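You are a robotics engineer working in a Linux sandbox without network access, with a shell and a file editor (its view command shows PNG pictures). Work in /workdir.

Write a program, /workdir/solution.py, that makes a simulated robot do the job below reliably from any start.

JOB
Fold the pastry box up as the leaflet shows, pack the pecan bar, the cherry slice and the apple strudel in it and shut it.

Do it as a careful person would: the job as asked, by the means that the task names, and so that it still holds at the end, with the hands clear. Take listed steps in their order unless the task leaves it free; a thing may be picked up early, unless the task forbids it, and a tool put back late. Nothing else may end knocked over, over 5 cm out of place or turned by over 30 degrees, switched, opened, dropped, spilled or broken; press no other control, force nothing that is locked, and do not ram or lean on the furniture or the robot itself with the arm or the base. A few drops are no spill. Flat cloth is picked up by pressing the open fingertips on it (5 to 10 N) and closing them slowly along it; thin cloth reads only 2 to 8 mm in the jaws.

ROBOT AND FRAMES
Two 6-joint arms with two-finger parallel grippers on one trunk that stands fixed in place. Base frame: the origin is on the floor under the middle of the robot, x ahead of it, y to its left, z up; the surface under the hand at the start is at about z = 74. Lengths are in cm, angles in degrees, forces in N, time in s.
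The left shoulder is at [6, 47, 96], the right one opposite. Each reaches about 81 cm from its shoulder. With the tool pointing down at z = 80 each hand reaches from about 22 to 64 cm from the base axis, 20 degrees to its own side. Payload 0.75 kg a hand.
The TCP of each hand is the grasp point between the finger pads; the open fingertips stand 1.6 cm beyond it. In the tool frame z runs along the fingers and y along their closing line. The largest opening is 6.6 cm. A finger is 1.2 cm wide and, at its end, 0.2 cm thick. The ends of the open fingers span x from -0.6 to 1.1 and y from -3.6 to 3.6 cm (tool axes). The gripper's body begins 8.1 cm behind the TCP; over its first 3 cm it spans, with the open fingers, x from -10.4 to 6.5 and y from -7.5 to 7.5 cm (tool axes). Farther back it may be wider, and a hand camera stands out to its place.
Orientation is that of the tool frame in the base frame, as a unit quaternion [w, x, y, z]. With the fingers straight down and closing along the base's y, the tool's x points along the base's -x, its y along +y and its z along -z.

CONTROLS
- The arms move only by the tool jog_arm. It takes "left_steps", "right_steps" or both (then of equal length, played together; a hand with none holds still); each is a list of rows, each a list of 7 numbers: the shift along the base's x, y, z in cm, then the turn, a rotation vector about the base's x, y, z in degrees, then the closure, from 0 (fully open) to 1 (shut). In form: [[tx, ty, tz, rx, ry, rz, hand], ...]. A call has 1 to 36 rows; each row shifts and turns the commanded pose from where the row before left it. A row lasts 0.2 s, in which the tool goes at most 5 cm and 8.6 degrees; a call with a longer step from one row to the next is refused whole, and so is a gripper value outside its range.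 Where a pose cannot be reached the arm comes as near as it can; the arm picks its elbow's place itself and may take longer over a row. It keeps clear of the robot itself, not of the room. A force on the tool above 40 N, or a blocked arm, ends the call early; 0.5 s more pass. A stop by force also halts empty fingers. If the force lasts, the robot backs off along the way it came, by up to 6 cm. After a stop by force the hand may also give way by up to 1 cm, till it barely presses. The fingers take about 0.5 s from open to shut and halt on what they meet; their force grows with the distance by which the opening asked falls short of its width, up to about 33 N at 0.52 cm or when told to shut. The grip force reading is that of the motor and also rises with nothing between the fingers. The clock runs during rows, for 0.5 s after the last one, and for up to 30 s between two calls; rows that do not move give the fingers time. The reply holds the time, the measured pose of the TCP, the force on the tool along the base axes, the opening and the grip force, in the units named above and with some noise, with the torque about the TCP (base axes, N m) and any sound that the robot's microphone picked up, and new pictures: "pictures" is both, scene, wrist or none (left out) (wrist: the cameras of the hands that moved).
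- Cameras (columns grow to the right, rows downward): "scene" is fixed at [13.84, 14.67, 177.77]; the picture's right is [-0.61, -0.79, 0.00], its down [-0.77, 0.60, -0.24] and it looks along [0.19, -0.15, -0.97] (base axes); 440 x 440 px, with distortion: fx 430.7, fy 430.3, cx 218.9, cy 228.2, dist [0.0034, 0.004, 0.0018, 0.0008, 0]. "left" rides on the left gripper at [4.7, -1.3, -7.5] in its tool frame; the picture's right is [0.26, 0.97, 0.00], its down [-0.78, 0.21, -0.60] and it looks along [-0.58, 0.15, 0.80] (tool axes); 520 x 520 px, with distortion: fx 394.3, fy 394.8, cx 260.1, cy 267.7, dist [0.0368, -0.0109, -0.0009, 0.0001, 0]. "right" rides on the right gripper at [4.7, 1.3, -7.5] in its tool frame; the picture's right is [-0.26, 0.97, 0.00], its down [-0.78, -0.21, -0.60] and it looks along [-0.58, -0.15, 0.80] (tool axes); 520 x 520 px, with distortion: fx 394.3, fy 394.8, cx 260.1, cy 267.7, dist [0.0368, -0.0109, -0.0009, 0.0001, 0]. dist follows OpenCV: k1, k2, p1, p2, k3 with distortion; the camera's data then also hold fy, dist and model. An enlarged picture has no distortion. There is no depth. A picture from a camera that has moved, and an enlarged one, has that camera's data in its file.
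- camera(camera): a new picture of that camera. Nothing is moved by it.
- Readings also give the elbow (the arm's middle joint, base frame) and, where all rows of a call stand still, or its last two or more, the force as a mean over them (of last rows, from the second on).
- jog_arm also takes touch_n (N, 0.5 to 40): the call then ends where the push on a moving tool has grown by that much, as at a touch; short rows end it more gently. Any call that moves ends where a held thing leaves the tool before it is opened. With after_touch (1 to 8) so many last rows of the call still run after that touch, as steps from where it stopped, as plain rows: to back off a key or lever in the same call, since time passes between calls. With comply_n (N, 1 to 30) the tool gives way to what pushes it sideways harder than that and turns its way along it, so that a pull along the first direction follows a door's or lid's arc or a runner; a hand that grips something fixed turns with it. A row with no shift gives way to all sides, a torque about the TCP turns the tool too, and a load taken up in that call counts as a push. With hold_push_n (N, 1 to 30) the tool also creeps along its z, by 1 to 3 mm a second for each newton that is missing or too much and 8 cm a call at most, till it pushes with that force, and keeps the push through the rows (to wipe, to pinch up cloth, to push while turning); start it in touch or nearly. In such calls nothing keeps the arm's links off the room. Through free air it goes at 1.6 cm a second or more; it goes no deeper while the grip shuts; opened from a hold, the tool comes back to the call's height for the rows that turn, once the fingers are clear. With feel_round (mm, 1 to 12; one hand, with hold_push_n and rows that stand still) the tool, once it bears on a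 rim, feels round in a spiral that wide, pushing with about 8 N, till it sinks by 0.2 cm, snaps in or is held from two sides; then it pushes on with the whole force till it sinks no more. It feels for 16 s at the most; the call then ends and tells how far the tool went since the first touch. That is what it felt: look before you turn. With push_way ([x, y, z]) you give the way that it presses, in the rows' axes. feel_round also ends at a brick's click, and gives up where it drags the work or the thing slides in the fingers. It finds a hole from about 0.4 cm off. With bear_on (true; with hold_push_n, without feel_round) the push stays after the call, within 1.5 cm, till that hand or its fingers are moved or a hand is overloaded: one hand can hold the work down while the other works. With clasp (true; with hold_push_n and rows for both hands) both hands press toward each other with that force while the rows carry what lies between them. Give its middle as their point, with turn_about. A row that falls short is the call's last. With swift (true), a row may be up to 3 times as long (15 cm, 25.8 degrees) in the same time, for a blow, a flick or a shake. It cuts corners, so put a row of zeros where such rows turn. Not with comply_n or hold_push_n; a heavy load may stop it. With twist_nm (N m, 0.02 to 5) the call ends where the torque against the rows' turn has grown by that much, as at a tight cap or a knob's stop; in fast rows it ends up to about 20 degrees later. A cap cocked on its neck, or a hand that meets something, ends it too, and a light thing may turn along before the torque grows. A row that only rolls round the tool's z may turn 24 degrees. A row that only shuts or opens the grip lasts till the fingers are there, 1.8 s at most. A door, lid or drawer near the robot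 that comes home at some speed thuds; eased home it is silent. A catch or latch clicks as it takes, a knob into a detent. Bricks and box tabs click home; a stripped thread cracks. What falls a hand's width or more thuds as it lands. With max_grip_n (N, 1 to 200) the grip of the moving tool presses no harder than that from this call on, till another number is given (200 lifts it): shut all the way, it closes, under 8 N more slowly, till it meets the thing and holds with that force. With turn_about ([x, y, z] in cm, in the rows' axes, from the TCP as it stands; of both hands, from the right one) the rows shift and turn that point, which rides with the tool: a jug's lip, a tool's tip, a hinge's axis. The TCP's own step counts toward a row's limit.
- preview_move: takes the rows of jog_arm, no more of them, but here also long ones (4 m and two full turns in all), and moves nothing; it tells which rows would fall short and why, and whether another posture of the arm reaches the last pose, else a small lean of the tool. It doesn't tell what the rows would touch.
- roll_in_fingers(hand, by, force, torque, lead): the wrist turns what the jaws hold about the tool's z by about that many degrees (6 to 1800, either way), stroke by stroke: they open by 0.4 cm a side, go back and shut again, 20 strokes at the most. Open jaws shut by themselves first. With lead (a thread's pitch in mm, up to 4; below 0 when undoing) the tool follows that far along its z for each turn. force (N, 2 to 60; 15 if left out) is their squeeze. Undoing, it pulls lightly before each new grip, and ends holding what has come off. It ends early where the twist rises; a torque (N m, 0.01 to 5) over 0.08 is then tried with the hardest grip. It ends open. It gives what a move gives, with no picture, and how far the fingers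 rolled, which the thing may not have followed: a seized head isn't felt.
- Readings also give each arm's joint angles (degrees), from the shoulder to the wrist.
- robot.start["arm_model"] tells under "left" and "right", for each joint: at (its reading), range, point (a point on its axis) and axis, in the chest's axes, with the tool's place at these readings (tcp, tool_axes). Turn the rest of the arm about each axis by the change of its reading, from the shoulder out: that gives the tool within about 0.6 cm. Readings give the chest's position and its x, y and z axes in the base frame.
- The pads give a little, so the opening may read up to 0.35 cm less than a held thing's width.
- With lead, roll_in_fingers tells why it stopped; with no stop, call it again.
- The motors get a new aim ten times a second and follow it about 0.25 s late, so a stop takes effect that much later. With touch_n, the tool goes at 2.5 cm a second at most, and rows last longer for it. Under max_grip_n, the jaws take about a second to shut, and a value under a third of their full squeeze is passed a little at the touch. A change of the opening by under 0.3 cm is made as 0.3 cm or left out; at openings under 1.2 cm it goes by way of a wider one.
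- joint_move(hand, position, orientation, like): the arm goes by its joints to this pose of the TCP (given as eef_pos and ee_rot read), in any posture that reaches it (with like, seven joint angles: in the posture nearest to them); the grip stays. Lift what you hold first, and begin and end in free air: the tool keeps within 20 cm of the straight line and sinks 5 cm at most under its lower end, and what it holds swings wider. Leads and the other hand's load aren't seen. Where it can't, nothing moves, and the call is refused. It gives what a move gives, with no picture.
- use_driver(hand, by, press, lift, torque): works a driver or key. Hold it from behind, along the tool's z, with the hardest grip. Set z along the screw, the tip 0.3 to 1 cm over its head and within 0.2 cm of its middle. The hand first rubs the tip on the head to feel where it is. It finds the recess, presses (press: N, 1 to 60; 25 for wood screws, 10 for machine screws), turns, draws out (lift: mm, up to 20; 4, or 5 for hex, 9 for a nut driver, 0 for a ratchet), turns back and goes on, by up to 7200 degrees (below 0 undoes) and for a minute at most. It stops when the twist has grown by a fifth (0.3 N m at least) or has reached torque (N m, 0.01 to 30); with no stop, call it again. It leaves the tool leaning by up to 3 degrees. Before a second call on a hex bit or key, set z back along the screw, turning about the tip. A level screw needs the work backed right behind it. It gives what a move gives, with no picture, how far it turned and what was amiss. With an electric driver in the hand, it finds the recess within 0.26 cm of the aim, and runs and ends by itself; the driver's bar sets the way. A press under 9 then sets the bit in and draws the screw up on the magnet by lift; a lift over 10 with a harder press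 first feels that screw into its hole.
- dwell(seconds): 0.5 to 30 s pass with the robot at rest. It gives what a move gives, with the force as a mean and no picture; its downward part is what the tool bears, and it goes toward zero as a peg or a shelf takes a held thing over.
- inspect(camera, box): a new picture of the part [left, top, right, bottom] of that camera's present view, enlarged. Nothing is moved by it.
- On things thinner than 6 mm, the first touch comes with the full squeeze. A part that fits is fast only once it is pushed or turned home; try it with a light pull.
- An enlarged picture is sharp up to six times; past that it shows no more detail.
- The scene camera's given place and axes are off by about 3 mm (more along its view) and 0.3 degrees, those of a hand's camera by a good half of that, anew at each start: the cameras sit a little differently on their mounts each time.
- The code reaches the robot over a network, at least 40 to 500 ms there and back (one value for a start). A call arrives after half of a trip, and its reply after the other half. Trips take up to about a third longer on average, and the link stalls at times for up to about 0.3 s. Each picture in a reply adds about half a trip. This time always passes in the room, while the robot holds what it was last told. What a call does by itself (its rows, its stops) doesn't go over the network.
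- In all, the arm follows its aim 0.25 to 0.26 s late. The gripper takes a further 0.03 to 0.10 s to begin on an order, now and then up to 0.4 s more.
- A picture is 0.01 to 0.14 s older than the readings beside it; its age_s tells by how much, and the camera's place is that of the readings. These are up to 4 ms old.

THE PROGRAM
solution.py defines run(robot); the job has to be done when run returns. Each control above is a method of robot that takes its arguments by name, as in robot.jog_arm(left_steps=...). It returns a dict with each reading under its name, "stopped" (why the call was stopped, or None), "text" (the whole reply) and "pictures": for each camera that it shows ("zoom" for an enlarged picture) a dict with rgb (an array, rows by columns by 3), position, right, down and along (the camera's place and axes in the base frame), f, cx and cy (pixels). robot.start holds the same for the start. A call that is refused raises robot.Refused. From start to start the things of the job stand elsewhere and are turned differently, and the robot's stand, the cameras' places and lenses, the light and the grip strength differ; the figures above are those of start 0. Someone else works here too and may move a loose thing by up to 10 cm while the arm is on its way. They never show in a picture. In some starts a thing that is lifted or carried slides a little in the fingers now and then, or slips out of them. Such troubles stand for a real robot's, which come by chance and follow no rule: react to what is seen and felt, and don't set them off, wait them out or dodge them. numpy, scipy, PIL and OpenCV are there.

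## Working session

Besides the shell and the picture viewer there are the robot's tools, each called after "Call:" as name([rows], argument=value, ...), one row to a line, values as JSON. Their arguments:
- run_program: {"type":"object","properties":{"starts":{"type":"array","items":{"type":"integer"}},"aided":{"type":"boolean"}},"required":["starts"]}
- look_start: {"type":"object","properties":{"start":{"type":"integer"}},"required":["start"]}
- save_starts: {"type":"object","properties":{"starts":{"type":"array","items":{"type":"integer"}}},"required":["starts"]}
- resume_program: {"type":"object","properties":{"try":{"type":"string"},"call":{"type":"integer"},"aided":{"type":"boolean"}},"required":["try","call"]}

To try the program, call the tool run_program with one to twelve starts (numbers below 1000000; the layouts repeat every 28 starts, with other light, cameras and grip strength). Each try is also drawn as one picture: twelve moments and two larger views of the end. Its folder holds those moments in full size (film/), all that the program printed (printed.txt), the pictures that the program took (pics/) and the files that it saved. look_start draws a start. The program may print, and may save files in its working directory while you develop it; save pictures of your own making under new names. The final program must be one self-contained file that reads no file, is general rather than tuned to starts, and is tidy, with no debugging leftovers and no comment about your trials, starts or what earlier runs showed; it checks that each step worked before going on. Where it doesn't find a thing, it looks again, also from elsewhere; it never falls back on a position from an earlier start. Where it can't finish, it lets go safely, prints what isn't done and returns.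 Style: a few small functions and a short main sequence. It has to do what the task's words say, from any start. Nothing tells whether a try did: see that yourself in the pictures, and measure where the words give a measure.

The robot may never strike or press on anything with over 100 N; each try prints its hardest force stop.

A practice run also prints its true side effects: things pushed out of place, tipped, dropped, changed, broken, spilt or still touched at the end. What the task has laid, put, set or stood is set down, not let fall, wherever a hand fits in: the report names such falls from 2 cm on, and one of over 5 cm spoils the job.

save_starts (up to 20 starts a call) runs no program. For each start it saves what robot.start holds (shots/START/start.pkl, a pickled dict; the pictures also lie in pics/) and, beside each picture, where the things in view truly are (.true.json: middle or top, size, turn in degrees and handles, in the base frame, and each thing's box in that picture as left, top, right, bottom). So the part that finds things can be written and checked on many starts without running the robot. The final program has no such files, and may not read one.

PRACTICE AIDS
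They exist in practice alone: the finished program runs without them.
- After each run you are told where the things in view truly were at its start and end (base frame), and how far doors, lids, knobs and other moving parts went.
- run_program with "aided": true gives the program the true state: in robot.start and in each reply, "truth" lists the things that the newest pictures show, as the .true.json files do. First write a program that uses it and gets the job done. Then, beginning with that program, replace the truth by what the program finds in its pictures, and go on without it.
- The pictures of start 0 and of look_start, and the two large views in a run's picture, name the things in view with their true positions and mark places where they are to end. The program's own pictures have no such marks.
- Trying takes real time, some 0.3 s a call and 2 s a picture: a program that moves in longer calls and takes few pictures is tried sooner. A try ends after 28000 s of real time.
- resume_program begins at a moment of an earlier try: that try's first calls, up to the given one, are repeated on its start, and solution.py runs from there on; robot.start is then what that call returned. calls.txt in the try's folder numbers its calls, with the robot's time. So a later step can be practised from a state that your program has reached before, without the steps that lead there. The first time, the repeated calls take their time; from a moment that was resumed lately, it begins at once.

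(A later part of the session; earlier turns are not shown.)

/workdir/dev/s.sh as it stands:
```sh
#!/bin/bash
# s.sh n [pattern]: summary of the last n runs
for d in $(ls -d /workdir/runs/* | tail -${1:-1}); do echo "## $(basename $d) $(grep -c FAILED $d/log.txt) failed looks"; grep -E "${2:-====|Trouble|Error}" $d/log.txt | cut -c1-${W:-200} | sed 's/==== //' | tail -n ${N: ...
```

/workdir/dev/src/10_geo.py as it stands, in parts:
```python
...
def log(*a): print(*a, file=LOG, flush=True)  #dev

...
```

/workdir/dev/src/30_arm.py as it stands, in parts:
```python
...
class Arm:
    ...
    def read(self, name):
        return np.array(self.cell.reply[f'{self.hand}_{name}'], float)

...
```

Call:
run_program(starts=[1,4,7,19,41,34,37,48,36], aided=true)

```text
start 1: the program ran to its end; ended at 2164 s after 1126 calls; force stops 0; side effects: none; picture: runs/095_start1/film.png
truly, at the start (base frame, cm): pastry box middle [47.7, 18.9, 74.1], turned 6.0 degrees; pecan bar middle [64.5, -15.1, 75.6], turned -179.0 degrees; pastry box inside top [47.7, 19.1, 74.3], turned 6.0 degrees; cherry slice middle [57.1, -15.3, 75.5], turned -179.0 degrees; apple strudel middle [49.7, -15.6, 75.8], turned 179.0 degrees; pastry box left side middle [37.1, 17.8, 74.1], turned to 0.0 degrees (shut 90.0, open 0.0); pastry box left front ear middle [38.3, 6.4, 74.1], turned to -0.0 degrees (shut 90.0, open 0.0); pastry box front wall middle [48.9, 7.8, 74.1], turned to -0.0 degrees (shut 90.0, open 0.0); pastry box left back ear middle [36.0, 28.8, 74.1], turned to 0.0 degrees (shut 90.0, open 0.0); pastry box wall top middle [49.1, 5.2, 74.1], turned to -0.0 degrees (shut 90.0, open 0.0); pastry box inner wall middle [49.4, 2.7, 74.1], turned to -0.0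 degrees (shut 90.0, open 0.0); pastry box back wall middle [46.5, 30.0, 74.1], turned to -0.0 degrees (shut 90.0, open 0.0); pastry box right side middle [58.3, 20.0, 74.1], turned to 0.0 degrees (shut 90.0, open 0.0); pastry box right front ear middle [59.5, 8.7, 74.1], turned to -0.0 degrees (shut 90.0, open 0.0); pastry box left lid wing middle [35.7, 39.9, 74.1], turned to 0.0 degrees (shut 90.0, open 0.0); pastry box right back ear middle [57.1, 31.1, 74.1], turned to 0.0 degrees (shut 90.0, open 0.0)
truly, at the end (base frame, cm): pastry box middle [40.2, 5.0, 74.2], turned -2.0 degrees; pecan bar middle [64.5, -15.1, 75.6], turned -179.0 degrees; pastry box inside top [40.2, 5.2, 74.3], turned -2.0 degrees; cherry slice middle [57.1, -15.3, 75.5], turned -179.0 degrees; apple strudel middle [49.7, -15.6, 75.8], turned 179.0 degrees; pastry box left lid wing middle [32.9, 27.4, 75.9], turned to 86.4 degrees (shut 90.0, open 0.0); pastry box lid flap middle [41.3, 35.1, 76.0], turned to 93.0 degrees (shut 90.0, open 0.0); pastry box lid middle [41.0, 26.8, 74.1], turned to 0.0 degrees (shut 90.0, open 0.0); pastry box left back ear middle [34.6, 13.6, 76.4], turned to 94.3 degrees (shut 90.0, open 0.0); pastry box right lid wing middle [49.5, 26.9, 75.8], turned to 69.8 degrees (shut 90.0, open 0.0); pastry box back wall middle [40.6, 16.2, 74.2], turned to -0.0 degrees (shut 90.0, open 0.0); pastry box right back ear middle [46.4, 13.2, 76.4], turned to 94.8 degrees (shut 90.0, open 0.0); pastry box left side middle [31.8, 5.3, 76.4], turned to 88.9 degrees (shut 90.0, open 0.0); pastry box wall top middle [39.9, -3.6, 78.7], turned to 85.5 degrees (shut 90.0, open 0.0); pastry box front wall middle [39.9, -3.9, 76.4], turned to 89.4 degrees (shut 90.0, open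 0.0); pastry box inner wall middle [40.0, -3.2, 76.5], turned to 93.5 degrees (shut 90.0, open 0.0)
truly, parts that move: pastry box left side turns from 90 (shut) to 0 (open) degrees: 0 at the start, 0 to 128.8 on the way, 88.9 at the end; pastry box left front ear turns from 90 (shut) to 0 (open) degrees: -0 at the start, -1.3 to 172 on the way, 89.6 at the end; pastry box front wall turns from 90 (shut) to 0 (open) degrees: -0 at the start, -0.1 to 94.2 on the way, 89.4 at the end; pastry box left back ear turns from 90 (shut) to 0 (open) degrees: 0 at the start, -1.2 to 172 on the way, 94.3 at the end; pastry box wall top turns from 90 (shut) to 0 (open) degrees: -0 at the start, -0 to 86.6 on the way, 85.5 at the end; pastry box inner wall turns from 90 (shut) to 0 (open) degrees: -0 at the start, -0 to 127.3 on the way, 93.5 at the end; pastry box back wall turns from 90 (shut) to 0 (open) degrees: -0 at the start, -1.5 to 0.4 on the way, -0 at the end; pastry box right side turns from 90 (shut) to 0 (open) degrees: 0 at the start, 0 to 133.2 on the way, 88.9 at the end

start 4: the program ran to its end; ended at 1706 s after 916 calls; force stops 0; side effects: none; picture: runs/095_start4/film.png
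truly, at the start (base frame, cm): pastry box middle [31.2, 8.5, 74.1], turned -6.0 degrees; pecan bar middle [42.4, -25.1, 75.6], turned 4.0 degrees; pastry box inside top [31.2, 8.7, 74.3], turned -6.0 degrees; cherry slice middle [49.8, -24.6, 75.5], turned 4.0 degrees; apple strudel middle [57.2, -24.0, 75.8], turned 2.0 degrees; baking tray middle [49.8, -24.6, 74.5], turned 4.0 degrees; pastry box right side middle [41.8, 7.4, 74.1], turned to 0.0 degrees (shut 90.0, open 0.0); pastry box front wall middle [30.1, -2.6, 74.1], turned to -0.0 degrees (shut 90.0, open 0.0); pastry box back wall middle [32.4, 19.6, 74.1], turned to -0.0 degrees (shut 90.0, open 0.0); pastry box right front ear middle [40.7, -4.0, 74.1], turned to -0.0 degrees (shut 90.0, open 0.0); pastry box right back ear middle [43.0, 18.5, 74.1], turned to 0.0 degrees (shut 90.0, open 0.0); pastry box wall top middle [29.8, -5.2, 74.1], turned to -0.0 degrees (shut 90.0, open 0.0); pastry box left side middle [20.6, 9.6, 74.1], turned to 0.0 degrees (shut 90.0, open 0.0); pastry box inner wall middle [29.6, -7.7, 74.1], turned to -0.0 degrees (shut 90.0, open 0.0); pastry box left back ear middle [21.8, 20.6, 74.1], turned to 0.0 degrees (shut 90.0, open 0.0); pastry box left front ear middle [19.5, -1.8, 74.1], turned to -0.0 degrees (shut 90.0, open 0.0)
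truly, at the end (base frame, cm): pastry box middle [41.5, 3.2, 74.1], turned 2.0 degrees; pecan bar middle [45.4, 3.6, 75.5], turned 2.0 degrees; pastry box inside top [41.5, 3.4, 74.3], turned 2.0 degrees; cherry slice middle [49.8, -24.6, 75.5], turned 4.0 degrees; apple strudel middle [57.2, -24.0, 75.8], turned 2.0 degrees; pastry box left lid wing middle [32.7, 25.1, 75.9], turned to 83.9 degrees (shut 90.0, open 0.0); pastry box lid flap middle [40.5, 33.3, 76.0], turned to 93.6 degrees (shut 90.0, open 0.0); pastry box lid middle [40.8, 25.0, 74.2], turned to -0.0 degrees (shut 90.0, open 0.0); pastry box right lid wing middle [49.4, 25.6, 75.8], turned to 67.5 degrees (shut 90.0, open 0.0); pastry box left back ear middle [35.3, 11.4, 76.4], turned to 93.9 degrees (shut 90.0, open 0.0); baking tray middle [49.8, -24.6, 74.5], turned 4.0 degrees; pastry box back wall middle [41.1, 14.4, 74.2], turned to 0.0 degrees (shut 90.0, open 0.0); pastry box right back ear middle [47.1, 11.8, 76.4], turned to 93.8 degrees (shut 90.0, open 0.0); pastry box wall top middle [41.8, -5.4, 78.7], turned to 87.2 degrees (shut 90.0, open 0.0); pastry box front wall middle [41.8, -5.7, 76.4], turned to 89.3 degrees (shut 90.0, open 0.0); pastry box left side middle [33.1, 2.9, 76.4], turned to 89.0 degrees (shut 90.0, open 0.0)
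truly, parts that move: pastry box right side turns from 90 (shut) to 0 (open) degrees: 0 at the start, 0 to 136.4 on the way, 89 at the end; pastry box front wall turns from 90 (shut) to 0 (open) degrees: -0 at the start, -0.1 to 90.6 on the way, 89.3 at the end; pastry box back wall turns from 90 (shut) to 0 (open) degrees: -0 at the start, -1.9 to 0.3 on the way, 0 at the end; pastry box right front ear turns from 90 (shut) to 0 (open) degrees: -0 at the start, -3.8 to 172 on the way, 89.6 at the end; pastry box right back ear turns from 90 (shut) to 0 (open) degrees: 0 at the start, -3.8 to 172 on the way, 93.8 at the end; pastry box wall top turns from 90 (shut) to 0 (open) degrees: -0 at the start, -0.7 to 88.7 on the way, 87.2 at the end; pastry box left side turns from 90 (shut) to 0 (open) degrees: 0 at the start, 0 to 132.5 on the way, 89 at the end; pastry box inner wall turns from 90 (shut) to 0 (open) degrees: -0 at the start, -0 to 122.5 on the way, 91.8 at the end

start 7: the program ran to its end; ended at 1865 s after 964 calls; force stops 0; side effects: none; picture: runs/095_start7/film.png
truly, at the start (base frame, cm): pastry box middle [50.9, 16.6, 74.1], turned 3.0 degrees; pecan bar middle [55.7, -25.0, 75.6], turned 57.0 degrees; pastry box inside top [50.9, 16.8, 74.3], turned 3.0 degrees; cherry slice middle [59.7, -18.8, 75.5], turned 57.0 degrees; apple strudel middle [63.7, -12.6, 75.8], turned 55.0 degrees; pastry box left side middle [40.2, 15.9, 74.1], turned to 0.0 degrees (shut 90.0, open 0.0); pastry box left front ear middle [40.9, 4.5, 74.1], turned to -0.0 degrees (shut 90.0, open 0.0); pastry box left back ear middle [39.6, 27.0, 74.1], turned to 0.0 degrees (shut 90.0, open 0.0); pastry box front wall middle [51.6, 5.4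, 74.1], turned to -0.0 degrees (shut 90.0, open 0.0); pastry box wall top middle [51.7, 2.8, 74.1], turned to -0.0 degrees (shut 90.0, open 0.0); pastry box inner wall middle [51.9, 0.3, 74.1], turned to -0.0 degrees (shut 90.0, open 0.0); pastry box back wall middle [50.2, 27.7, 74.1], turned to -0.0 degrees (shut 90.0, open 0.0); baking tray middle [59.7, -18.8, 74.5], turned 57.0 degrees; pastry box left lid wing middle [39.9, 38.1, 74.1], turned to 0.0 degrees (shut 90.0, open 0.0); pastry box right side middle [61.5, 17.2, 74.1], turned to 0.0 degrees (shut 90.0, open 0.0); pastry box right front ear middle [62.2, 5.8, 74.1], turned to -0.0 degrees (shut 90.0, open 0.0)
truly, at the end (base frame, cm): pastry box middle [40.8, 1.4, 74.1], turned 1.0 degrees; pastry box inside top [40.8, 1.5, 74.3], turned 1.0 degrees; pastry box back wall middle [40.7, 10.2, 76.4], turned to 90.9 degrees (shut 90.0, open 0.0); pastry box wall top middle [40.9, -7.2, 78.7], turned to 87.2 degrees (shut 90.0, open 0.0); pastry box front wall middle [40.9, -7.6, 76.4], turned to 89.4 degrees (shut 90.0, open 0.0); pastry box inner wall middle [40.9, -6.9, 76.5], turned to 91.9 degrees (shut 90.0, open 0.0); pastry box lid flap middle [40.9, -6.4, 76.2], turned to 92.5 degrees (shut 90.0, open 0.0); pastry box left lid wing middle [32.8, 1.5, 76.6], turned to 87.6 degrees (shut 90.0, open 0.0); pastry box lid middle [40.8, 1.8, 78.3], turned to 91.3 degrees (shut 90.0, open 0.0); pastry box left side middle [32.4, 1.3, 76.4], turned to 89.7 degrees (shut 90.0, open 0.0); baking tray middle [59.7, -18.8, 74.5], turned 57.0 degrees
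truly, parts that move: pastry box left side turns from 90 (shut) to 0 (open) degrees: 0 at the start, 0 to 135.7 on the way, 89.7 at the end; pastry box left front ear turns from 90 (shut) to 0 (open) degrees: -0 at the start, -2.5 to 172 on the way, 89.6 at the end; pastry box left back ear turns from 90 (shut) to 0 (open) degrees: 0 at the start, -2.5 to 172 on the way, 99.9 at the end; pastry box front wall turns from 90 (shut) to 0 (open) degrees: -0 at the start, -0.1 to 93.7 on the way, 89.4 at the end; pastry box wall top turns from 90 (shut) to 0 (open) degrees: -0 at the start, -0.2 to 88.2 on the way, 87.2 at the end; pastry box inner wall turns from 90 (shut) to 0 (open) degrees: -0 at the start, -0.2 to 124.1 on the way, 91.9 at the end; pastry box back wall turns from 90 (shut) to 0 (open) degrees: -0 at the start, -1.4 to 91 on the way, 90.9 at the end; pastry box left lid wing turns from 90 (shut) to 0 (open) degrees: 0 at the start, 0 to 151.4 on the way, 87.6 at the end

start 19: the program ran to its end; ended at 1744 s after 879 calls; force stops 1, the hardest at 46 N; side effects: none; picture: runs/095_start19/film.png
truly, at the start (base frame, cm): pastry box middle [36.5, 18.1, 74.1], turned -6.0 degrees; pecan bar middle [35.0, -9.5, 75.6], turned -15.0 degrees; pastry box inside top [36.5, 18.2, 74.3], turned -6.0 degrees; cherry slice middle [42.2, -11.4, 75.5], turned -15.0 degrees; apple strudel middle [49.4, -13.2, 75.8], turned -17.0 degrees; baking tray middle [42.2, -11.4, 74.5], turned -15.0 degrees; pastry box inner wall middle [34.9, 1.8, 74.1], turned to -0.0 degrees (shut 90.0, open 0.0); pastry box wall top middle [35.1, 4.4, 74.1], turned to -0.0 degrees (shut 90.0, open 0.0); pastry box right front ear middle [45.9,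 5.6, 74.1], turned to -0.0 degrees (shut 90.0, open 0.0); pastry box left side middle [25.9, 19.1, 74.1], turned to 0.0 degrees (shut 90.0, open 0.0); pastry box front wall middle [35.4, 6.9, 74.1], turned to -0.0 degrees (shut 90.0, open 0.0); pastry box left front ear middle [24.7, 7.8, 74.1], turned to -0.0 degrees (shut 90.0, open 0.0); pastry box back wall middle [37.6, 29.2, 74.1], turned to -0.0 degrees (shut 90.0, open 0.0); pastry box right side middle [47.1, 17.0, 74.1], turned to 0.0 degrees (shut 90.0, open 0.0); pastry box left back ear middle [27.0, 30.2, 74.1], turned to 0.0 degrees (shut 90.0, open 0.0); pastry box right back ear middle [48.2, 28.1, 74.1], turned to 0.0 degrees (shut 90.0, open 0.0)
truly, at the end (base frame, cm): pastry box middle [40.8, 8.2, 74.1], turned -11.0 degrees; pastry box inside top [40.8, 8.3, 74.3], turned -11.0 degrees; pastry box back wall middle [42.4, 16.9, 76.4], turned to 90.8 degrees (shut 90.0, open 0.0); pastry box left lid wing middle [32.9, 9.8, 76.6], turned to 87.6 degrees (shut 90.0, open 0.0); pastry box left side middle [32.5, 9.7, 76.4], turned to 89.5 degrees (shut 90.0, open 0.0); pastry box lid middle [40.9, 8.6, 78.4], turned to 91.2 degrees (shut 90.0, open 0.0); baking tray middle [42.2, -11.4, 74.5], turned -15.0 degrees; pastry box wall top middle [39.2, -0.3, 78.7], turned to 85.9 degrees (shut 90.0, open 0.0); pastry box right lid wing middle [48.7, 6.9, 76.6], turned to 87.6 degrees (shut 90.0, open 0.0); pastry box right side middle [49.1, 6.6, 76.4], turned to 89.5 degrees (shut 90.0, open 0.0); pastry box front wall middle [39.2, -0.6, 76.4], turned to 89.4 degrees (shut 90.0, open 0.0); pastry box left front ear middle [33.7, 0.7, 76.4], turned to 89.6 degrees (shut 90.0, open 0.0); pastry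 box inner wall middle [39.3, 0.1, 76.5], turned to 93.2 degrees (shut 90.0, open 0.0)
truly, parts that move: pastry box inner wall turns from 90 (shut) to 0 (open) degrees: -0 at the start, -0.1 to 122.8 on the way, 93.2 at the end; pastry box wall top turns from 90 (shut) to 0 (open) degrees: -0 at the start, -0 to 87.4 on the way, 85.9 at the end; pastry box right front ear turns from 90 (shut) to 0 (open) degrees: -0 at the start, -0.7 to 172 on the way, 89.6 at the end; pastry box left side turns from 90 (shut) to 0 (open) degrees: 0 at the start, 0 to 136.3 on the way, 89.5 at the end; pastry box front wall turns from 90 (shut) to 0 (open) degrees: -0 at the start, -0.2 to 93 on the way, 89.4 at the end; pastry box left front ear turns from 90 (shut) to 0 (open) degrees: -0 at the start, -5.2 to 172 on the way, 89.6 at the end; pastry box back wall turns from 90 (shut) to 0 (open) degrees: -0 at the start, -1.5 to 90.9 on the way, 90.8 at the end; pastry box right side turns from 90 (shut) to 0 (open) degrees: 0 at the start, 0 to 134.5 on the way, 89.5 at the end

start 41: the program ran to its end; ended at 1659 s after 975 calls; force stops 4, the hardest at 40 N; side effects: none; picture: runs/095_start41/film.png
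truly, at the start (base frame, cm): pastry box middle [33.3, 20.6, 74.1], turned 25.0 degrees; pecan bar middle [36.5, -9.3, 75.6], turned -120.0 degrees; pastry box inside top [33.2, 20.8, 74.3], turned 25.0 degrees; cherry slice middle [32.9, -15.7, 75.5], turned -120.0 degrees; apple strudel middle [29.3, -22.2, 75.8], turned -122.0 degrees; baking tray middle [32.9, -15.7, 74.5], turned -119.0 degrees; pastry box inner wall middle [40.3, 5.9, 74.1], turned to -0.0 degrees (shut 90.0, open 0.0); pastry box left front ear middle [28.6, 5.8, 74.1], turned to -0.0 degrees (shut 90.0, open 0.0); pastry box wall top middle [39.2, 8.2, 74.1], turned to -0.0 degrees (shut 90.0, open 0.0); pastry box left side middle [23.7, 16.1, 74.1], turned to 0.0 degrees (shut 90.0, open 0.0); pastry box front wall middle [38.1, 10.5, 74.1], turned to -0.0 degrees (shut 90.0, open 0.0); pastry box right side middle [42.9, 25.2, 74.1], turned to 0.0 degrees (shut 90.0, open 0.0); pastry box back wall middle [28.5, 30.7, 74.1], turned to -0.0 degrees (shut 90.0, open 0.0); pastry box right front ear middle [47.8, 14.9, 74.1], turned to -0.0 degrees (shut 90.0, open 0.0); pastry box left back ear middle [18.9, 26.1, 74.1], turned to 0.0 degrees (shut 90.0, open 0.0); pastry box right back ear middle [38.2, 35.2, 74.1], turned to 0.0 degrees (shut 90.0, open 0.0)
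truly, at the end (base frame, cm): pastry box inside top [40.6, 6.8, 74.3], turned -7.0 degrees; baking tray middle [32.9, -15.8, 74.5], turned -119.0 degrees; pastry box back wall middle [41.7, 15.5, 76.4], turned to 90.7 degrees (shut 90.0, open 0.0); pastry box left lid wing middle [32.7, 7.9, 76.6], turned to 87.6 degrees (shut 90.0, open 0.0); pastry box left side middle [32.3, 7.7, 76.4], turned to 89.6 degrees (shut 90.0, open 0.0); pastry box lid middle [40.7, 7.1, 78.3], turned to 91.5 degrees (shut 90.0, open 0.0); pastry box wall top middle [39.5, -1.9, 78.7], turned to 86.9 degrees (shut 90.0, open 0.0); pastry box front wall middle [39.5, -2.2, 76.4], turned to 89.4 degrees (shut 90.0, open 0.0); pastry box inner wall middle [39.6, -1.5, 76.5], turned to 92.2 degrees (shut 90.0, open 0.0); pastry box right lid wing middle [48.6, 5.9, 76.6], turned to 87.6 degrees (shut 90.0, open 0.0); pastry box right side middle [49.0, 5.6, 76.4], turned to 89.6 degrees (shut 90.0, open 0.0)
truly, parts that move: pastry box inner wall turns from 90 (shut) to 0 (open) degrees: -0 at the start, -0 to 124 on the way, 92.2 at the end; pastry box left front ear turns from 90 (shut) to 0 (open) degrees: -0 at the start, -1.3 to 172 on the way, 89.6 at the end; pastry box wall top turns from 90 (shut) to 0 (open) degrees: -0 at the start, -0 to 88 on the way, 86.9 at the end; pastry box left side turns from 90 (shut) to 0 (open) degrees: 0 at the start, 0 to 131.4 on the way, 89.6 at the end; pastry box front wall turns from 90 (shut) to 0 (open) degrees: -0 at the start, -0.1 to 93.4 on the way, 89.4 at the end; pastry box right side turns from 90 (shut) to 0 (open) degrees: 0 at the start, 0 to 131.9 on the way, 89.6 at the end; pastry box back wall turns from 90 (shut) to 0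 (open) degrees: -0 at the start, -1.6 to 90.9 on the way, 90.7 at the end; pastry box right front ear turns from 90 (shut) to 0 (open) degrees: -0 at the start, -1.3 to 172 on the way, 89.6 at the end

start 34: the program ran to its end; ended at 1628 s after 993 calls; force stops 2, the hardest at 44 N; side effects: none; picture: runs/095_start34/film.png
truly, at the start (base frame, cm): pastry box middle [31.8, 20.1, 74.1], turned 21.0 degrees; pecan bar middle [31.6, -18.7, 75.6], turned 11.0 degrees; pastry box inside top [31.8, 20.3, 74.3], turned 21.0 degrees; cherry slice middle [38.9, -17.2, 75.5], turned 11.0 degrees; apple strudel middle [46.1, -15.7, 75.8], turned 9.0 degrees; pastry box front wall middle [35.8, 9.7, 74.1], turned to -0.0 degrees (shut 90.0, open 0.0); pastry box wall top middle [36.7, 7.2, 74.1], turned to -0.0 degrees (shut 90.0, open 0.0); pastry box inner wall middle [37.6, 4.9, 74.1], turned to -0.0 degrees (shut 90.0, open 0.0); pastry box left front ear middle [25.9, 5.6, 74.1], turned to -0.0 degrees (shut 90.0, open 0.0); pastry box left side middle [21.9, 16.3, 74.1], turned to 0.0 degrees (shut 90.0, open 0.0); pastry box right front ear middle [45.8, 13.2, 74.1], turned to -0.0 degrees (shut 90.0, open 0.0); pastry box right side middle [41.8, 23.9, 74.1], turned to 0.0 degrees (shut 90.0, open 0.0); baking tray middle [38.9, -17.2, 74.5], turned 12.0 degrees; pastry box back wall middle [27.8, 30.6, 74.1], turned to -0.0 degrees (shut 90.0, open 0.0); pastry box left back ear middle [17.9, 26.7, 74.1], turned to 0.0 degrees (shut 90.0, open 0.0); pastry box right back ear middle [37.8, 34.3, 74.1], turned to 0.0 degrees (shut 90.0, open 0.0)
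truly, at the end (base frame, cm): pastry box middle [39.2, 2.7, 74.2], turned 3.0 degrees; pecan bar middle [31.6, -18.7, 75.6], turned 11.0 degrees; pastry box inside top [39.2, 2.9, 74.3], turned 3.0 degrees; cherry slice middle [38.9, -17.2, 75.5], turned 11.0 degrees; apple strudel middle [46.1, -15.7, 75.8], turned 9.0 degrees; pastry box lid flap middle [37.7, 32.8, 76.0], turned to 91.9 degrees (shut 90.0, open 0.0); pastry box left lid wing middle [30.0, 24.4, 75.9], turned to 86.6 degrees (shut 90.0, open 0.0); pastry box lid middle [38.1, 24.5, 74.1], turned to 0.1 degrees (shut 90.0, open 0.0); pastry box right lid wing middle [46.7, 25.3, 75.7], turned to 66.9 degrees (shut 90.0, open 0.0); baking tray middle [38.9, -17.2, 74.5], turned 12.0 degrees; pastry box left back ear middle [32.8, 10.9, 76.4], turned to 92.7 degrees (shut 90.0, open 0.0); pastry box back wall middle [38.6, 13.9, 74.2], turned to -0.1 degrees (shut 90.0, open 0.0); pastry box right back ear middle [44.6, 11.4, 76.4], turned to 93.1 degrees (shut 90.0, open 0.0); pastry box wall top middle [39.6, -5.9, 78.7], turned to 85.8 degrees (shut 90.0, open 0.0); pastry box front wall middle [39.6, -6.2, 76.4], turned to 89.4 degrees (shut 90.0, open 0.0); pastry box inner wall middle [39.6, -5.5, 76.5], turned to 93.3 degrees (shut 90.0, open 0.0)
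truly, parts that move: pastry box front wall turns from 90 (shut) to 0 (open) degrees: -0 at the start, -0.1 to 94.5 on the way, 89.4 at the end; pastry box wall top turns from 90 (shut) to 0 (open) degrees: -0 at the start, -0 to 86.8 on the way, 85.8 at the end; pastry box inner wall turns from 90 (shut) to 0 (open) degrees: -0 at the start, -0 to 124.8 on the way, 93.3 at the end; pastry box left front ear turns from 90 (shut) to 0 (open) degrees: -0 at the start, -1.3 to 172 on the way, 89.6 at the end; pastry box left side turns from 90 (shut) to 0 (open) degrees: 0 at the start, 0 to 126.6 on the way, 88.9 at the end; pastry box right front ear turns from 90 (shut) to 0 (open) degrees: -0 at the start, -0.1 to 172 on the way, 89.6 at the end; pastry box right side turns from 90 (shut) to 0 (open) degrees: 0 at the start, 0 to 134.2 on the way, 88.9 at the end; pastry box back wall turns from 90 (shut) to 0 (open) degrees: -0 at the start, -1.6 to 0.4 on the way, -0.1 at the end

start 37: the program ran to its end; ended at 1582 s after 904 calls; force stops 1, the hardest at 48 N; side effects: none; picture: runs/095_start37/film.png
truly, at the start (base frame, cm): pastry box middle [30.5, 15.8, 74.1], turned -11.0 degrees; pecan bar middle [39.5, -21.5, 75.6], turned -47.0 degrees; pastry box inside top [30.5, 16.0, 74.3], turned -11.0 degrees; cherry slice middle [44.6, -26.9, 75.5], turned -47.0 degrees; apple strudel middle [49.7, -32.2, 75.8], turned -49.0 degrees; pastry box right side middle [41.0, 13.8, 74.1], turned to 0.0 degrees (shut 90.0, open 0.0); pastry box right front ear middle [38.8, 2.6, 74.1], turned to -0.0 degrees (shut 90.0, open 0.0); pastry box right back ear middle [43.0, 24.8, 74.1], turned to 0.0 degrees (shut 90.0, open 0.0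); baking tray middle [44.6, -26.9, 74.5], turned -46.0 degrees; pastry box front wall middle [28.4, 4.9, 74.1], turned to -0.0 degrees (shut 90.0, open 0.0); pastry box back wall middle [32.6, 26.8, 74.1], turned to -0.0 degrees (shut 90.0, open 0.0); pastry box wall top middle [27.9, 2.3, 74.1], turned to -0.0 degrees (shut 90.0, open 0.0); pastry box inner wall middle [27.4, -0.2, 74.1], turned to -0.0 degrees (shut 90.0, open 0.0); pastry box left side middle [20.0, 17.8, 74.1], turned to 0.0 degrees (shut 90.0, open 0.0); box leaflet middle [69.3, 14.1, 87.3], turned -95.0 degrees; pastry box left front ear middle [17.9, 6.6, 74.1], turned to -0.0 degrees (shut 90.0, open 0.0)
truly, at the end (base frame, cm): pastry box inside top [42.4, 1.9, 74.3], turned 0.0 degrees; baking tray middle [44.6, -26.9, 74.5], turned -46.0 degrees; pastry box back wall middle [42.4, 10.6, 76.4], turned to 90.8 degrees (shut 90.0, open 0.0); pastry box wall top middle [42.4, -6.9, 78.7], turned to 86.1 degrees (shut 90.0, open 0.0); pastry box front wall middle [42.4, -7.3, 76.4], turned to 89.4 degrees (shut 90.0, open 0.0); pastry box inner wall middle [42.4, -6.5, 76.5], turned to 92.9 degrees (shut 90.0, open 0.0); pastry box lid flap middle [42.4, -6.2, 76.2], turned to 90.6 degrees (shut 90.0, open 0.0); pastry box left lid wing middle [34.4, 1.9, 76.6], turned to 87.6 degrees (shut 90.0, open 0.0); pastry box left side middle [34.0, 1.7, 76.4], turned to 89.6 degrees (shut 90.0, open 0.0); pastry box lid middle [42.4, 2.1, 78.3], turned to 91.4 degrees (shut 90.0, open 0.0)
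truly, parts that move: pastry box right side turns from 90 (shut) to 0 (open) degrees: 0 at the start, 0 to 133.6 on the way, 89.6 at the end; pastry box right front ear turns from 90 (shut) to 0 (open) degrees: -0 at the start, -0.1 to 172 on the way, 89.6 at the end; pastry box right back ear turns from 90 (shut) to 0 (open) degrees: 0 at the start, 0 to 172 on the way, 97.8 at the end; pastry box front wall turns from 90 (shut) to 0 (open) degrees: -0 at the start, -0.1 to 92.8 on the way, 89.4 at the end; pastry box back wall turns from 90 (shut) to 0 (open) degrees: -0 at the start, -1.5 to 91 on the way, 90.8 at the end; pastry box wall top turns from 90 (shut) to 0 (open) degrees: -0 at the start, -0 to 87.5 on the way, 86.1 at the end; pastry box inner wall turns from 90 (shut) to 0 (open) degrees: -0 at the start, -0 to 126.6 on the way, 92.9 at the end; pastry box left side turns from 90 (shut) to 0 (open) degrees: 0 at the start, 0 to 134.1 on the way, 89.6 at the end

start 48: the program ran to its end; ended at 1710 s after 990 calls; force stops 1, the hardest at 40 N; side effects: none; picture: runs/095_start48/film.png
truly, at the start (base frame, cm): pastry box middle [44.8, 4.4, 74.1], turned -11.0 degrees; pecan bar middle [35.9, -41.4, 75.6], turned 113.0 degrees; pastry box inside top [44.8, 4.6, 74.3], turned -11.0 degrees; cherry slice middle [32.9, -34.6, 75.5], turned 113.0 degrees; apple strudel middle [30.0, -27.8, 75.8], turned 111.0 degrees; baking tray middle [32.9, -34.6, 74.5], turned 114.0 degrees; pastry box left side middle [34.3, 6.4, 74.1], turned to 0.0 degrees (shut 90.0, open 0.0); pastry box left front ear middle [32.2, -4.9, 74.1], turned to -0.0 degrees (shut 90.0, open 0.0); pastry box front wall middle [42.8, -6.6, 74.1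], turned to -0.0 degrees (shut 90.0, open 0.0); pastry box wall top middle [42.3, -9.1, 74.1], turned to -0.0 degrees (shut 90.0, open 0.0); pastry box left back ear middle [36.4, 17.3, 74.1], turned to 0.0 degrees (shut 90.0, open 0.0); pastry box inner wall middle [41.8, -11.6, 74.1], turned to -0.0 degrees (shut 90.0, open 0.0); pastry box back wall middle [46.9, 15.4, 74.1], turned to -0.0 degrees (shut 90.0, open 0.0); pastry box right side middle [55.3, 2.5, 74.1], turned to 0.0 degrees (shut 90.0, open 0.0); pastry box right front ear middle [53.2, -8.8, 74.1], turned to -0.0 degrees (shut 90.0, open 0.0); pastry box right back ear middle [57.3, 13.4, 74.1], turned to 0.0 degrees (shut 90.0, open 0.0)
truly, at the end (base frame, cm): pastry box middle [40.8, 2.3, 74.1], turned 2.0 degrees; pastry box inside top [40.8, 2.5, 74.3], turned 2.0 degrees; baking tray middle [32.9, -34.6, 74.5], turned 114.0 degrees; pastry box back wall middle [40.5, 11.2, 76.4], turned to 90.7 degrees (shut 90.0, open 0.0); pastry box wall top middle [41.1, -6.3, 78.7], turned to 86.3 degrees (shut 90.0, open 0.0); pastry box front wall middle [41.1, -6.6, 76.4], turned to 89.4 degrees (shut 90.0, open 0.0); pastry box inner wall middle [41.1, -5.9, 76.5], turned to 92.8 degrees (shut 90.0, open 0.0); pastry box lid flap middle [41.1, -5.4, 76.2], turned to 92.9 degrees (shut 90.0, open 0.0); pastry box lid middle [40.8, 2.8, 78.3], turned to 91.5 degrees (shut 90.0, open 0.0); pastry box left lid wing middle [32.8, 2.3, 76.6], turned to 87.6 degrees (shut 90.0, open 0.0); pastry box left side middle [32.4, 2.1, 76.4], turned to 89.5 degrees (shut 90.0, open 0.0); pastry box right lid wing middle [48.8, 2.8, 76.6], turned to 87.6 degrees (shut 90.0, open 0.0)
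truly, parts that move: pastry box left side turns from 90 (shut) to 0 (open) degrees: 0 at the start, 0 to 134.8 on the way, 89.5 at the end; pastry box left front ear turns from 90 (shut) to 0 (open) degrees: -0 at the start, -1.1 to 172 on the way, 89.6 at the end; pastry box front wall turns from 90 (shut) to 0 (open) degrees: -0 at the start, -0.1 to 91.9 on the way, 89.4 at the end; pastry box wall top turns from 90 (shut) to 0 (open) degrees: -0 at the start, -0 to 88 on the way, 86.3 at the end; pastry box left back ear turns from 90 (shut) to 0 (open) degrees: 0 at the start, -1.1 to 172 on the way, 95.4 at the end; pastry box inner wall turns from 90 (shut) to 0 (open) degrees: -0 at the start, -0.1 to 122.5 on the way, 92.8 at the end; pastry box back wall turns from 90 (shut) to 0 (open) degrees: -0 at the start, -1.5 to 90.9 on the way, 90.7 at the end; pastry box right side turns from 90 (shut) to 0 (open) degrees: 0 at the start, 0 to 133.6 on the way, 89.5 at the end

start 36: the program ran to its end; ended at 1579 s after 882 calls; force stops 1, the hardest at 40 N; side effects: none; picture: runs/095_start36/film.png
truly, at the start (base frame, cm): pastry box middle [46.2, 12.1, 74.1], turned 19.0 degrees; pecan bar middle [39.7, -28.5, 75.6], turned 127.0 degrees; pastry box inside top [46.1, 12.3, 74.3], turned 19.0 degrees; cherry slice middle [35.2, -22.7, 75.5], turned 127.0 degrees; apple strudel middle [30.6, -16.8, 75.8], turned 125.0 degrees; pastry box left side middle [36.1, 8.7, 74.1], turned to 0.0 degrees (shut 90.0, open 0.0); pastry box left back ear middle [32.5, 19.2, 74.1], turned to 0.0 degrees (shut 90.0, open 0.0); baking tray middle [35.2, -22.7, 74.5], turned 128.0 degrees; pastry box back wall middle [42.5, 22.7, 74.1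], turned to -0.0 degrees (shut 90.0, open 0.0); pastry box left front ear middle [39.8, -2.1, 74.1], turned to -0.0 degrees (shut 90.0, open 0.0); pastry box left lid wing middle [29.8, 29.9, 74.1], turned to 0.0 degrees (shut 90.0, open 0.0); pastry box front wall middle [49.8, 1.6, 74.1], turned to -0.0 degrees (shut 90.0, open 0.0); pastry box wall top middle [50.7, -0.9, 74.1], turned to -0.0 degrees (shut 90.0, open 0.0); pastry box lid middle [39.1, 32.8, 74.1], turned to 0.0 degrees (shut 90.0, open 0.0); pastry box right side middle [56.3, 15.6, 74.1], turned to 0.0 degrees (shut 90.0, open 0.0); pastry box inner wall middle [51.5, -3.3, 74.1], turned to -0.0 degrees (shut 90.0, open 0.0)
truly, at the end (base frame, cm): pastry box inside top [42.1, 2.5, 74.3], turned 0.0 degrees; baking tray middle [35.2, -22.7, 74.5], turned 128.0 degrees; pastry box back wall middle [42.1, 11.2, 76.4], turned to 90.6 degrees (shut 90.0, open 0.0); pastry box wall top middle [42.0, -6.3, 78.7], turned to 86.9 degrees (shut 90.0, open 0.0); pastry box front wall middle [42.0, -6.6, 76.4], turned to 89.4 degrees (shut 90.0, open 0.0); pastry box inner wall middle [42.0, -5.9, 76.5], turned to 92.2 degrees (shut 90.0, open 0.0); pastry box left lid wing middle [34.0, 2.6, 76.6], turned to 87.6 degrees (shut 90.0, open 0.0); pastry box left side middle [33.6, 2.3, 76.4], turned to 89.5 degrees (shut 90.0, open 0.0); pastry box lid middle [42.1, 2.7, 78.3], turned to 91.7 degrees (shut 90.0, open 0.0)
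truly, parts that move: pastry box left side turns from 90 (shut) to 0 (open) degrees: 0 at the start, 0 to 130.1 on the way, 89.5 at the end; pastry box left back ear turns from 90 (shut) to 0 (open) degrees: 0 at the start, -1.3 to 172 on the way, 93.1 at the end; pastry box back wall turns from 90 (shut) to 0 (open) degrees: -0 at the start, -1.5 to 91 on the way, 90.6 at the end; pastry box left front ear turns from 90 (shut) to 0 (open) degrees: -0 at the start, -1.3 to 172 on the way, 89.6 at the end; pastry box left lid wing turns from 90 (shut) to 0 (open) degrees: 0 at the start, 0 to 155.8 on the way, 87.6 at the end; pastry box front wall turns from 90 (shut) to 0 (open) degrees: -0 at the start, -0.1 to 92.3 on the way, 89.4 at the end; pastry box wall top turns from 90 (shut) to 0 (open) degrees: -0 at the start, -1.3 to 88 on the way, 86.9 at the end; pastry box lid turns from 90 (shut) to 0 (open) degrees: 0 at the start, -0.5 to 91.7 on the way, 91.7 at the end
```

```bash
cd /workdir/dev; W=150 N=8 ./s.sh 9 'TROUBLE|GAVE|Error|==== end' | sed -E 's/Traceback.*//; s/(LFE|RFE|LBE|RBE)=[0-9.]+ ?//g'
```

```text
## 095_start1 0 failed looks
TROUBLE 966 the right wing panel does not stay up 
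TROUBLE 1044 the pecan bar was not found 
TROUBLE 1080 the pecan bar was not found 
TROUBLE 1116 the pecan bar was not found 
GAVE UP the pecan bar was not found
end call 1126 t 2163.1 front=89.4 top=85.5 inner=93.5 flap=93.0 left=88.9 LW=86.4 right=88.9 RW=69.8 @40.2,5.
## 095_start19 0 failed looks
end call 879 t 1743.1 front=89.4 top=85.9 inner=93.2 back=90.8 lid=91.2 flap=94.1 left=89.5 LW=87.6 right=89.5 
## 095_start34 1 failed looks
TROUBLE 919 the pecan bar was not found 
TROUBLE 951 the pecan bar was not found 
TROUBLE 983 the pecan bar was not found 
GAVE UP the pecan bar was not found
end call 993 t 1628.1 front=89.4 top=85.8 inner=93.3 flap=91.9 left=88.9 LW=86.6 right=88.9 RW=66.9 @39.2,2.7
## 095_start36 0 failed looks
end call 882 t 1578.5 front=89.4 top=86.9 inner=92.2 back=90.6 lid=91.7 flap=94.1 left=89.5 LW=87.6 right=89.5 
## 095_start37 1 failed looks
end call 904 t 1582.2 front=89.4 top=86.1 inner=92.9 back=90.8 lid=91.4 flap=90.6 left=89.6 LW=87.6 right=89.6 
## 095_start4 0 failed looks
TROUBLE 845 the pecan bar was not found 
TROUBLE 876 the pecan bar was not found 
TROUBLE 907 the pecan bar was not found 
GAVE UP the pecan bar was not found
end call 916 t 1705.6 front=89.3 top=87.2 inner=91.8 flap=93.6 left=89.0 LW=83.9 right=89.0 RW=67.5 @41.5,3.2
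## 095_start41 0 failed looks
end call 975 t 1658.9 front=89.4 top=86.9 inner=92.2 back=90.7 lid=91.5 flap=92.7 left=89.6 LW=87.6 right=89.6 
## 095_start48 0 failed looks
end call 990 t 1709.5 front=89.4 top=86.3 inner=92.8 back=90.7 lid=91.5 flap=92.9 left=89.5 LW=87.6 right=89.5 
## 095_start7 0 failed looks
end call 964 t 1864.8 front=89.4 top=87.2 inner=91.9 back=90.9 lid=91.3 flap=92.5 left=89.7 LW=87.6 right=89.7 
```

```bash
cd /workdir/runs; for s in 1 34 4; do echo "# $s"; grep 'spot' 095_start$s/log.txt | head -12 | cut -c1-100; done; echo; for s in 7 19 36 37 41 48; do echo "$s: $(grep 'spot' 095_start$s/log.txt | awk '{printf "%s %s, ", substr($2,1,1), $4}')"; done
```

```text
# 1
   spot cherry slice 0.84 [ 57.5 -15. ] 2 err [0.4 0.3] 1 z75.5 tilt0
   spot cherry slice 0.87 [ 57.75 -15.  ] 2 err [0.6 0.3] 1 z75.5 tilt0
   spot pecan bar 0.56 [ 64.75 -14.5 ] 2 err [0.2 0.6] 1 z75.6 tilt0
   spot pecan bar 0.63 [ 64.75 -14.75] 2 err [0.2 0.3] 1 z75.6 tilt0
   spot pecan bar 0.57 [ 64.75 -14.5 ] 2 err [0.2 0.6] 1 z75.6 tilt0
   spot pecan bar 0.48 [ 64.75 -15.  ] 0 err [0.2 0.1] -1 z75.6 tilt0
   spot pecan bar 0.63 [ 64.75 -14.75] 2 err [0.2 0.3] 1 z75.6 tilt0
   spot pecan bar 0.57 [ 64.75 -14.5 ] 2 err [0.2 0.6] 1 z75.6 tilt0
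   spot pecan bar 0.69 [ 63.75 -15.  ] 0 err [-0.8  0.1] -1 z75.6 tilt0
   spot pecan bar 0.57 [ 64.75 -14.5 ] 2 err [0.2 0.6] 1 z75.6 tilt0
   spot pecan bar 0.44 [ 61.75 -18.  ] 92 err [-2.8 -2.9] -89 z75.6 tilt0
   spot pecan bar 0.45 [ 59.96 -11.78] 102 err [-4.5  3.3] -79 z75.6 tilt0
# 34
   spot cherry slice 0.7 [ 38.75 -17.  ] 10 err [-0.1  0.2] -1 z75.5 tilt0
   spot cherry slice 0.93 [ 38.75 -16.75] 10 err [-0.1  0.4] -1 z75.5 tilt0
   spot pecan bar 0.64 [ 31.5 -18.5] 10 err [-0.1  0.2] -1 z75.6 tilt0
   spot pecan bar 0.6 [ 31.5  -18.25] 10 err [-0.1  0.4] -1 z75.6 tilt0
   spot pecan bar 0.52 [ 32.  -18.5] 4 err [0.4 0.2] -7 z75.6 tilt0
   spot pecan bar 0.58 [ 31.5 -18.5] 10 err [-0.1  0.2] -1 z75.6 tilt0
   spot pecan bar 0.4 [ 24. -45.] 0 err [ -7.6 -26.3] -11 z75.6 tilt0
   spot pecan bar 0.4 [ 36.25 -20.25] 96 err [ 4.6 -1.6] 85 z75.6 tilt0
   spot pecan bar 0.47 [ 37.75 -14.  ] 18 err [6.1 4.7] 7 z75.6 tilt0
   spot pecan bar 0.4 [ 10.14 -26.  ] 0 err [-21.5  -7.3] -11 z75.6 tilt0
   spot pecan bar 0.64 [ 31.5 -18.5] 10 err [-0.1  0.2] -1 z75.6 tilt0
   spot pecan bar 0.59 [ 31.5  -18.25] 12 err [-0.1  0.4] 1 z75.6 tilt0
# 4
   spot cherry slice 0.89 [ 49.25 -24.5 ] 4 err [-0.5  0.1] 0 z75.5 tilt0
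   spot cherry slice 0.94 [ 49.25 -24.5 ] 4 err [-0.5  0.1] 0 z75.5 tilt0
   spot pecan bar 0.84 [ 41.75 -24.75] 4 err [-0.6  0.4] 0 z75.6 tilt0
   spot pecan bar 0.79 [ 42. -25.] 4 err [-0.4  0.1] 0 z75.6 tilt0
   spot pecan bar 0.8 [ 42.  -24.5] 4 err [-0.4  0.6] 0 z75.6 tilt0
   spot pecan bar 0.61 [44.28  3.85] 0 err [-1.1  0.2] -2 z75.5 tilt0
   spot pecan bar 0.4 [ 14. -53.] 0 err [-31.4 -56.6] -2 z75.5 tilt0
   spot pecan bar 0.66 [44.75  4.25] 0 err [-0.6  0.6] -2 z75.5 tilt0
   spot pecan bar 0.61 [44.25  3.75] 0 err [-1.1  0.1] -2 z75.5 tilt0
   spot pecan bar 0.4 [ 24. -45.] 0 err [-21.4 -48.6] -2 z75.5 tilt0
   spot pecan bar 0.4 [  6. -65.] 0 err [-39.4 -68.6] -2 z75.5 tilt0
   spot pecan bar 0.44 [ 49.5  -24.25] 172 err [  4.1 -27.8] -10 z75.5 tilt0

7: c 0.85, c 0.9, p 0.8, p 0.78, p 0.88, p 0.68, c 0.89, c 0.88, c 0.76, a 0.75, a 0.8, a 0.79, a 0.72, 
19: c 0.08, c 0.91, c 0.92, p 0.6, p 0.49, p 0.68, p 0.76, p 0.76, p 0.76, c 0.94, c 0.88, c 0.76, a 0.82, a 0.89, a 0.83, a 0.71, 
36: c 0.92, c 0.92, p 0.61, p 0.61, p 0.71, p 0.7, p 0.5, p 0.76, c 0.92, c 0.88, c 0.74, a 0.6, a 0.77, a 0.91, a 0.87, a 0.73, 
37: c 0.92, c 0.94, p 0.54, p 0.66, p 0.7, p 0.58, p 0.86, c 0.94, c 0.91, c 0.78, a 0.84, a 0.9, a 0.88, a 0.7, 
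41: c 0.8, c 0.93, p 0.64, p 0.71, p 0.82, p 0.84, c 0.94, c 0.87, c 0.82, a 0.91, a 0.9, a 0.85, a 0.77, 
48: c 0.94, c 0.9, p 0.89, p 0.88, p 0.72, p 0.81, c 0.91, c 0.91, c 0.79, a 0.6, a 0.86, a 0.91, a 0.88, a 0.72, 
```

```bash
cd /workdir/dev; cat mont.py; python3 - <<'E'
import re,glob
for s in (1,34,4,36):
    L=open(f'/workdir/runs/095_start{s}/log.txt').read().split('\n'); last=0; out=[]
    for l in L:
        m=re.match(r' *(\d+)[lr ]',l)
        if m: last=int(m[1])
        if 'spot pecan' in l: out.append((last+1,l.split()[3]))
    print(s,out[:6])
E
ls ../runs/095_start1/ | grep -v fit_ | head -20; ls ../runs/095_start1/pics | tail -4
```

```text
import sys,glob
from PIL import Image, ImageDraw
import numpy as np
cols=int(sys.argv[1]); sz=int(sys.argv[2]); f=sys.argv[3:]
a=[]
for x in f:
    im=Image.open(x).convert('RGB').resize((sz,sz),Image.LANCZOS); ImageDraw.Draw(im).text((3,3),x.split('/')[-1][:-4],fill=(255,255,0)); a.append(np.array(im))
while len(a)%cols: a.append(a[0]*0)
Image.fromarray(np.vstack([np.hstack(a[i:i+cols]) for i in range(0,len(a),cols)])).save('/workdir/pics/t.png')
1 [(1026, '0.56'), (1028, '0.63'), (1030, '0.57'), (1032, '0.48'), (1034, '0.63'), (1036, '0.57')]
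34 [(905, '0.64'), (907, '0.6'), (909, '0.52'), (911, '0.58'), (913, '0.4'), (915, '0.4')]
4 [(806, '0.84'), (808, '0.79'), (811, '0.8'), (831, '0.61'), (833, '0.4'), (835, '0.66')]
36 [(744, '0.61'), (746, '0.61'), (748, '0.71'), (750, '0.7'), (752, '0.5'), (770, '0.76')]
calls.txt
ck_clicked.pkl
ck_crease_lid.pkl
ck_fold_all_ears.pkl
ck_fold_front.pkl
ck_fold_sides.pkl
ck_get_bearings.pkl
ck_lifted.pkl
ck_placed.pkl
film
film.png
log.txt
pics
printed.txt
replies.pkl
snaps.pkl
solution.py
988_left.json
988_left.png
990_left.json
990_left.png
```

```bash
cd /workdir/runs; python3 ../dev/mont.py 3 440 095_start1/fit_1026.jpg 095_start34/fit_0907.jpg 095_start4/fit_0831.jpg 095_start36/fit_0744.jpg 095_start36/fit_0752.jpg 095_start4/fit_0808.jpg
```

```text
(no output)
```

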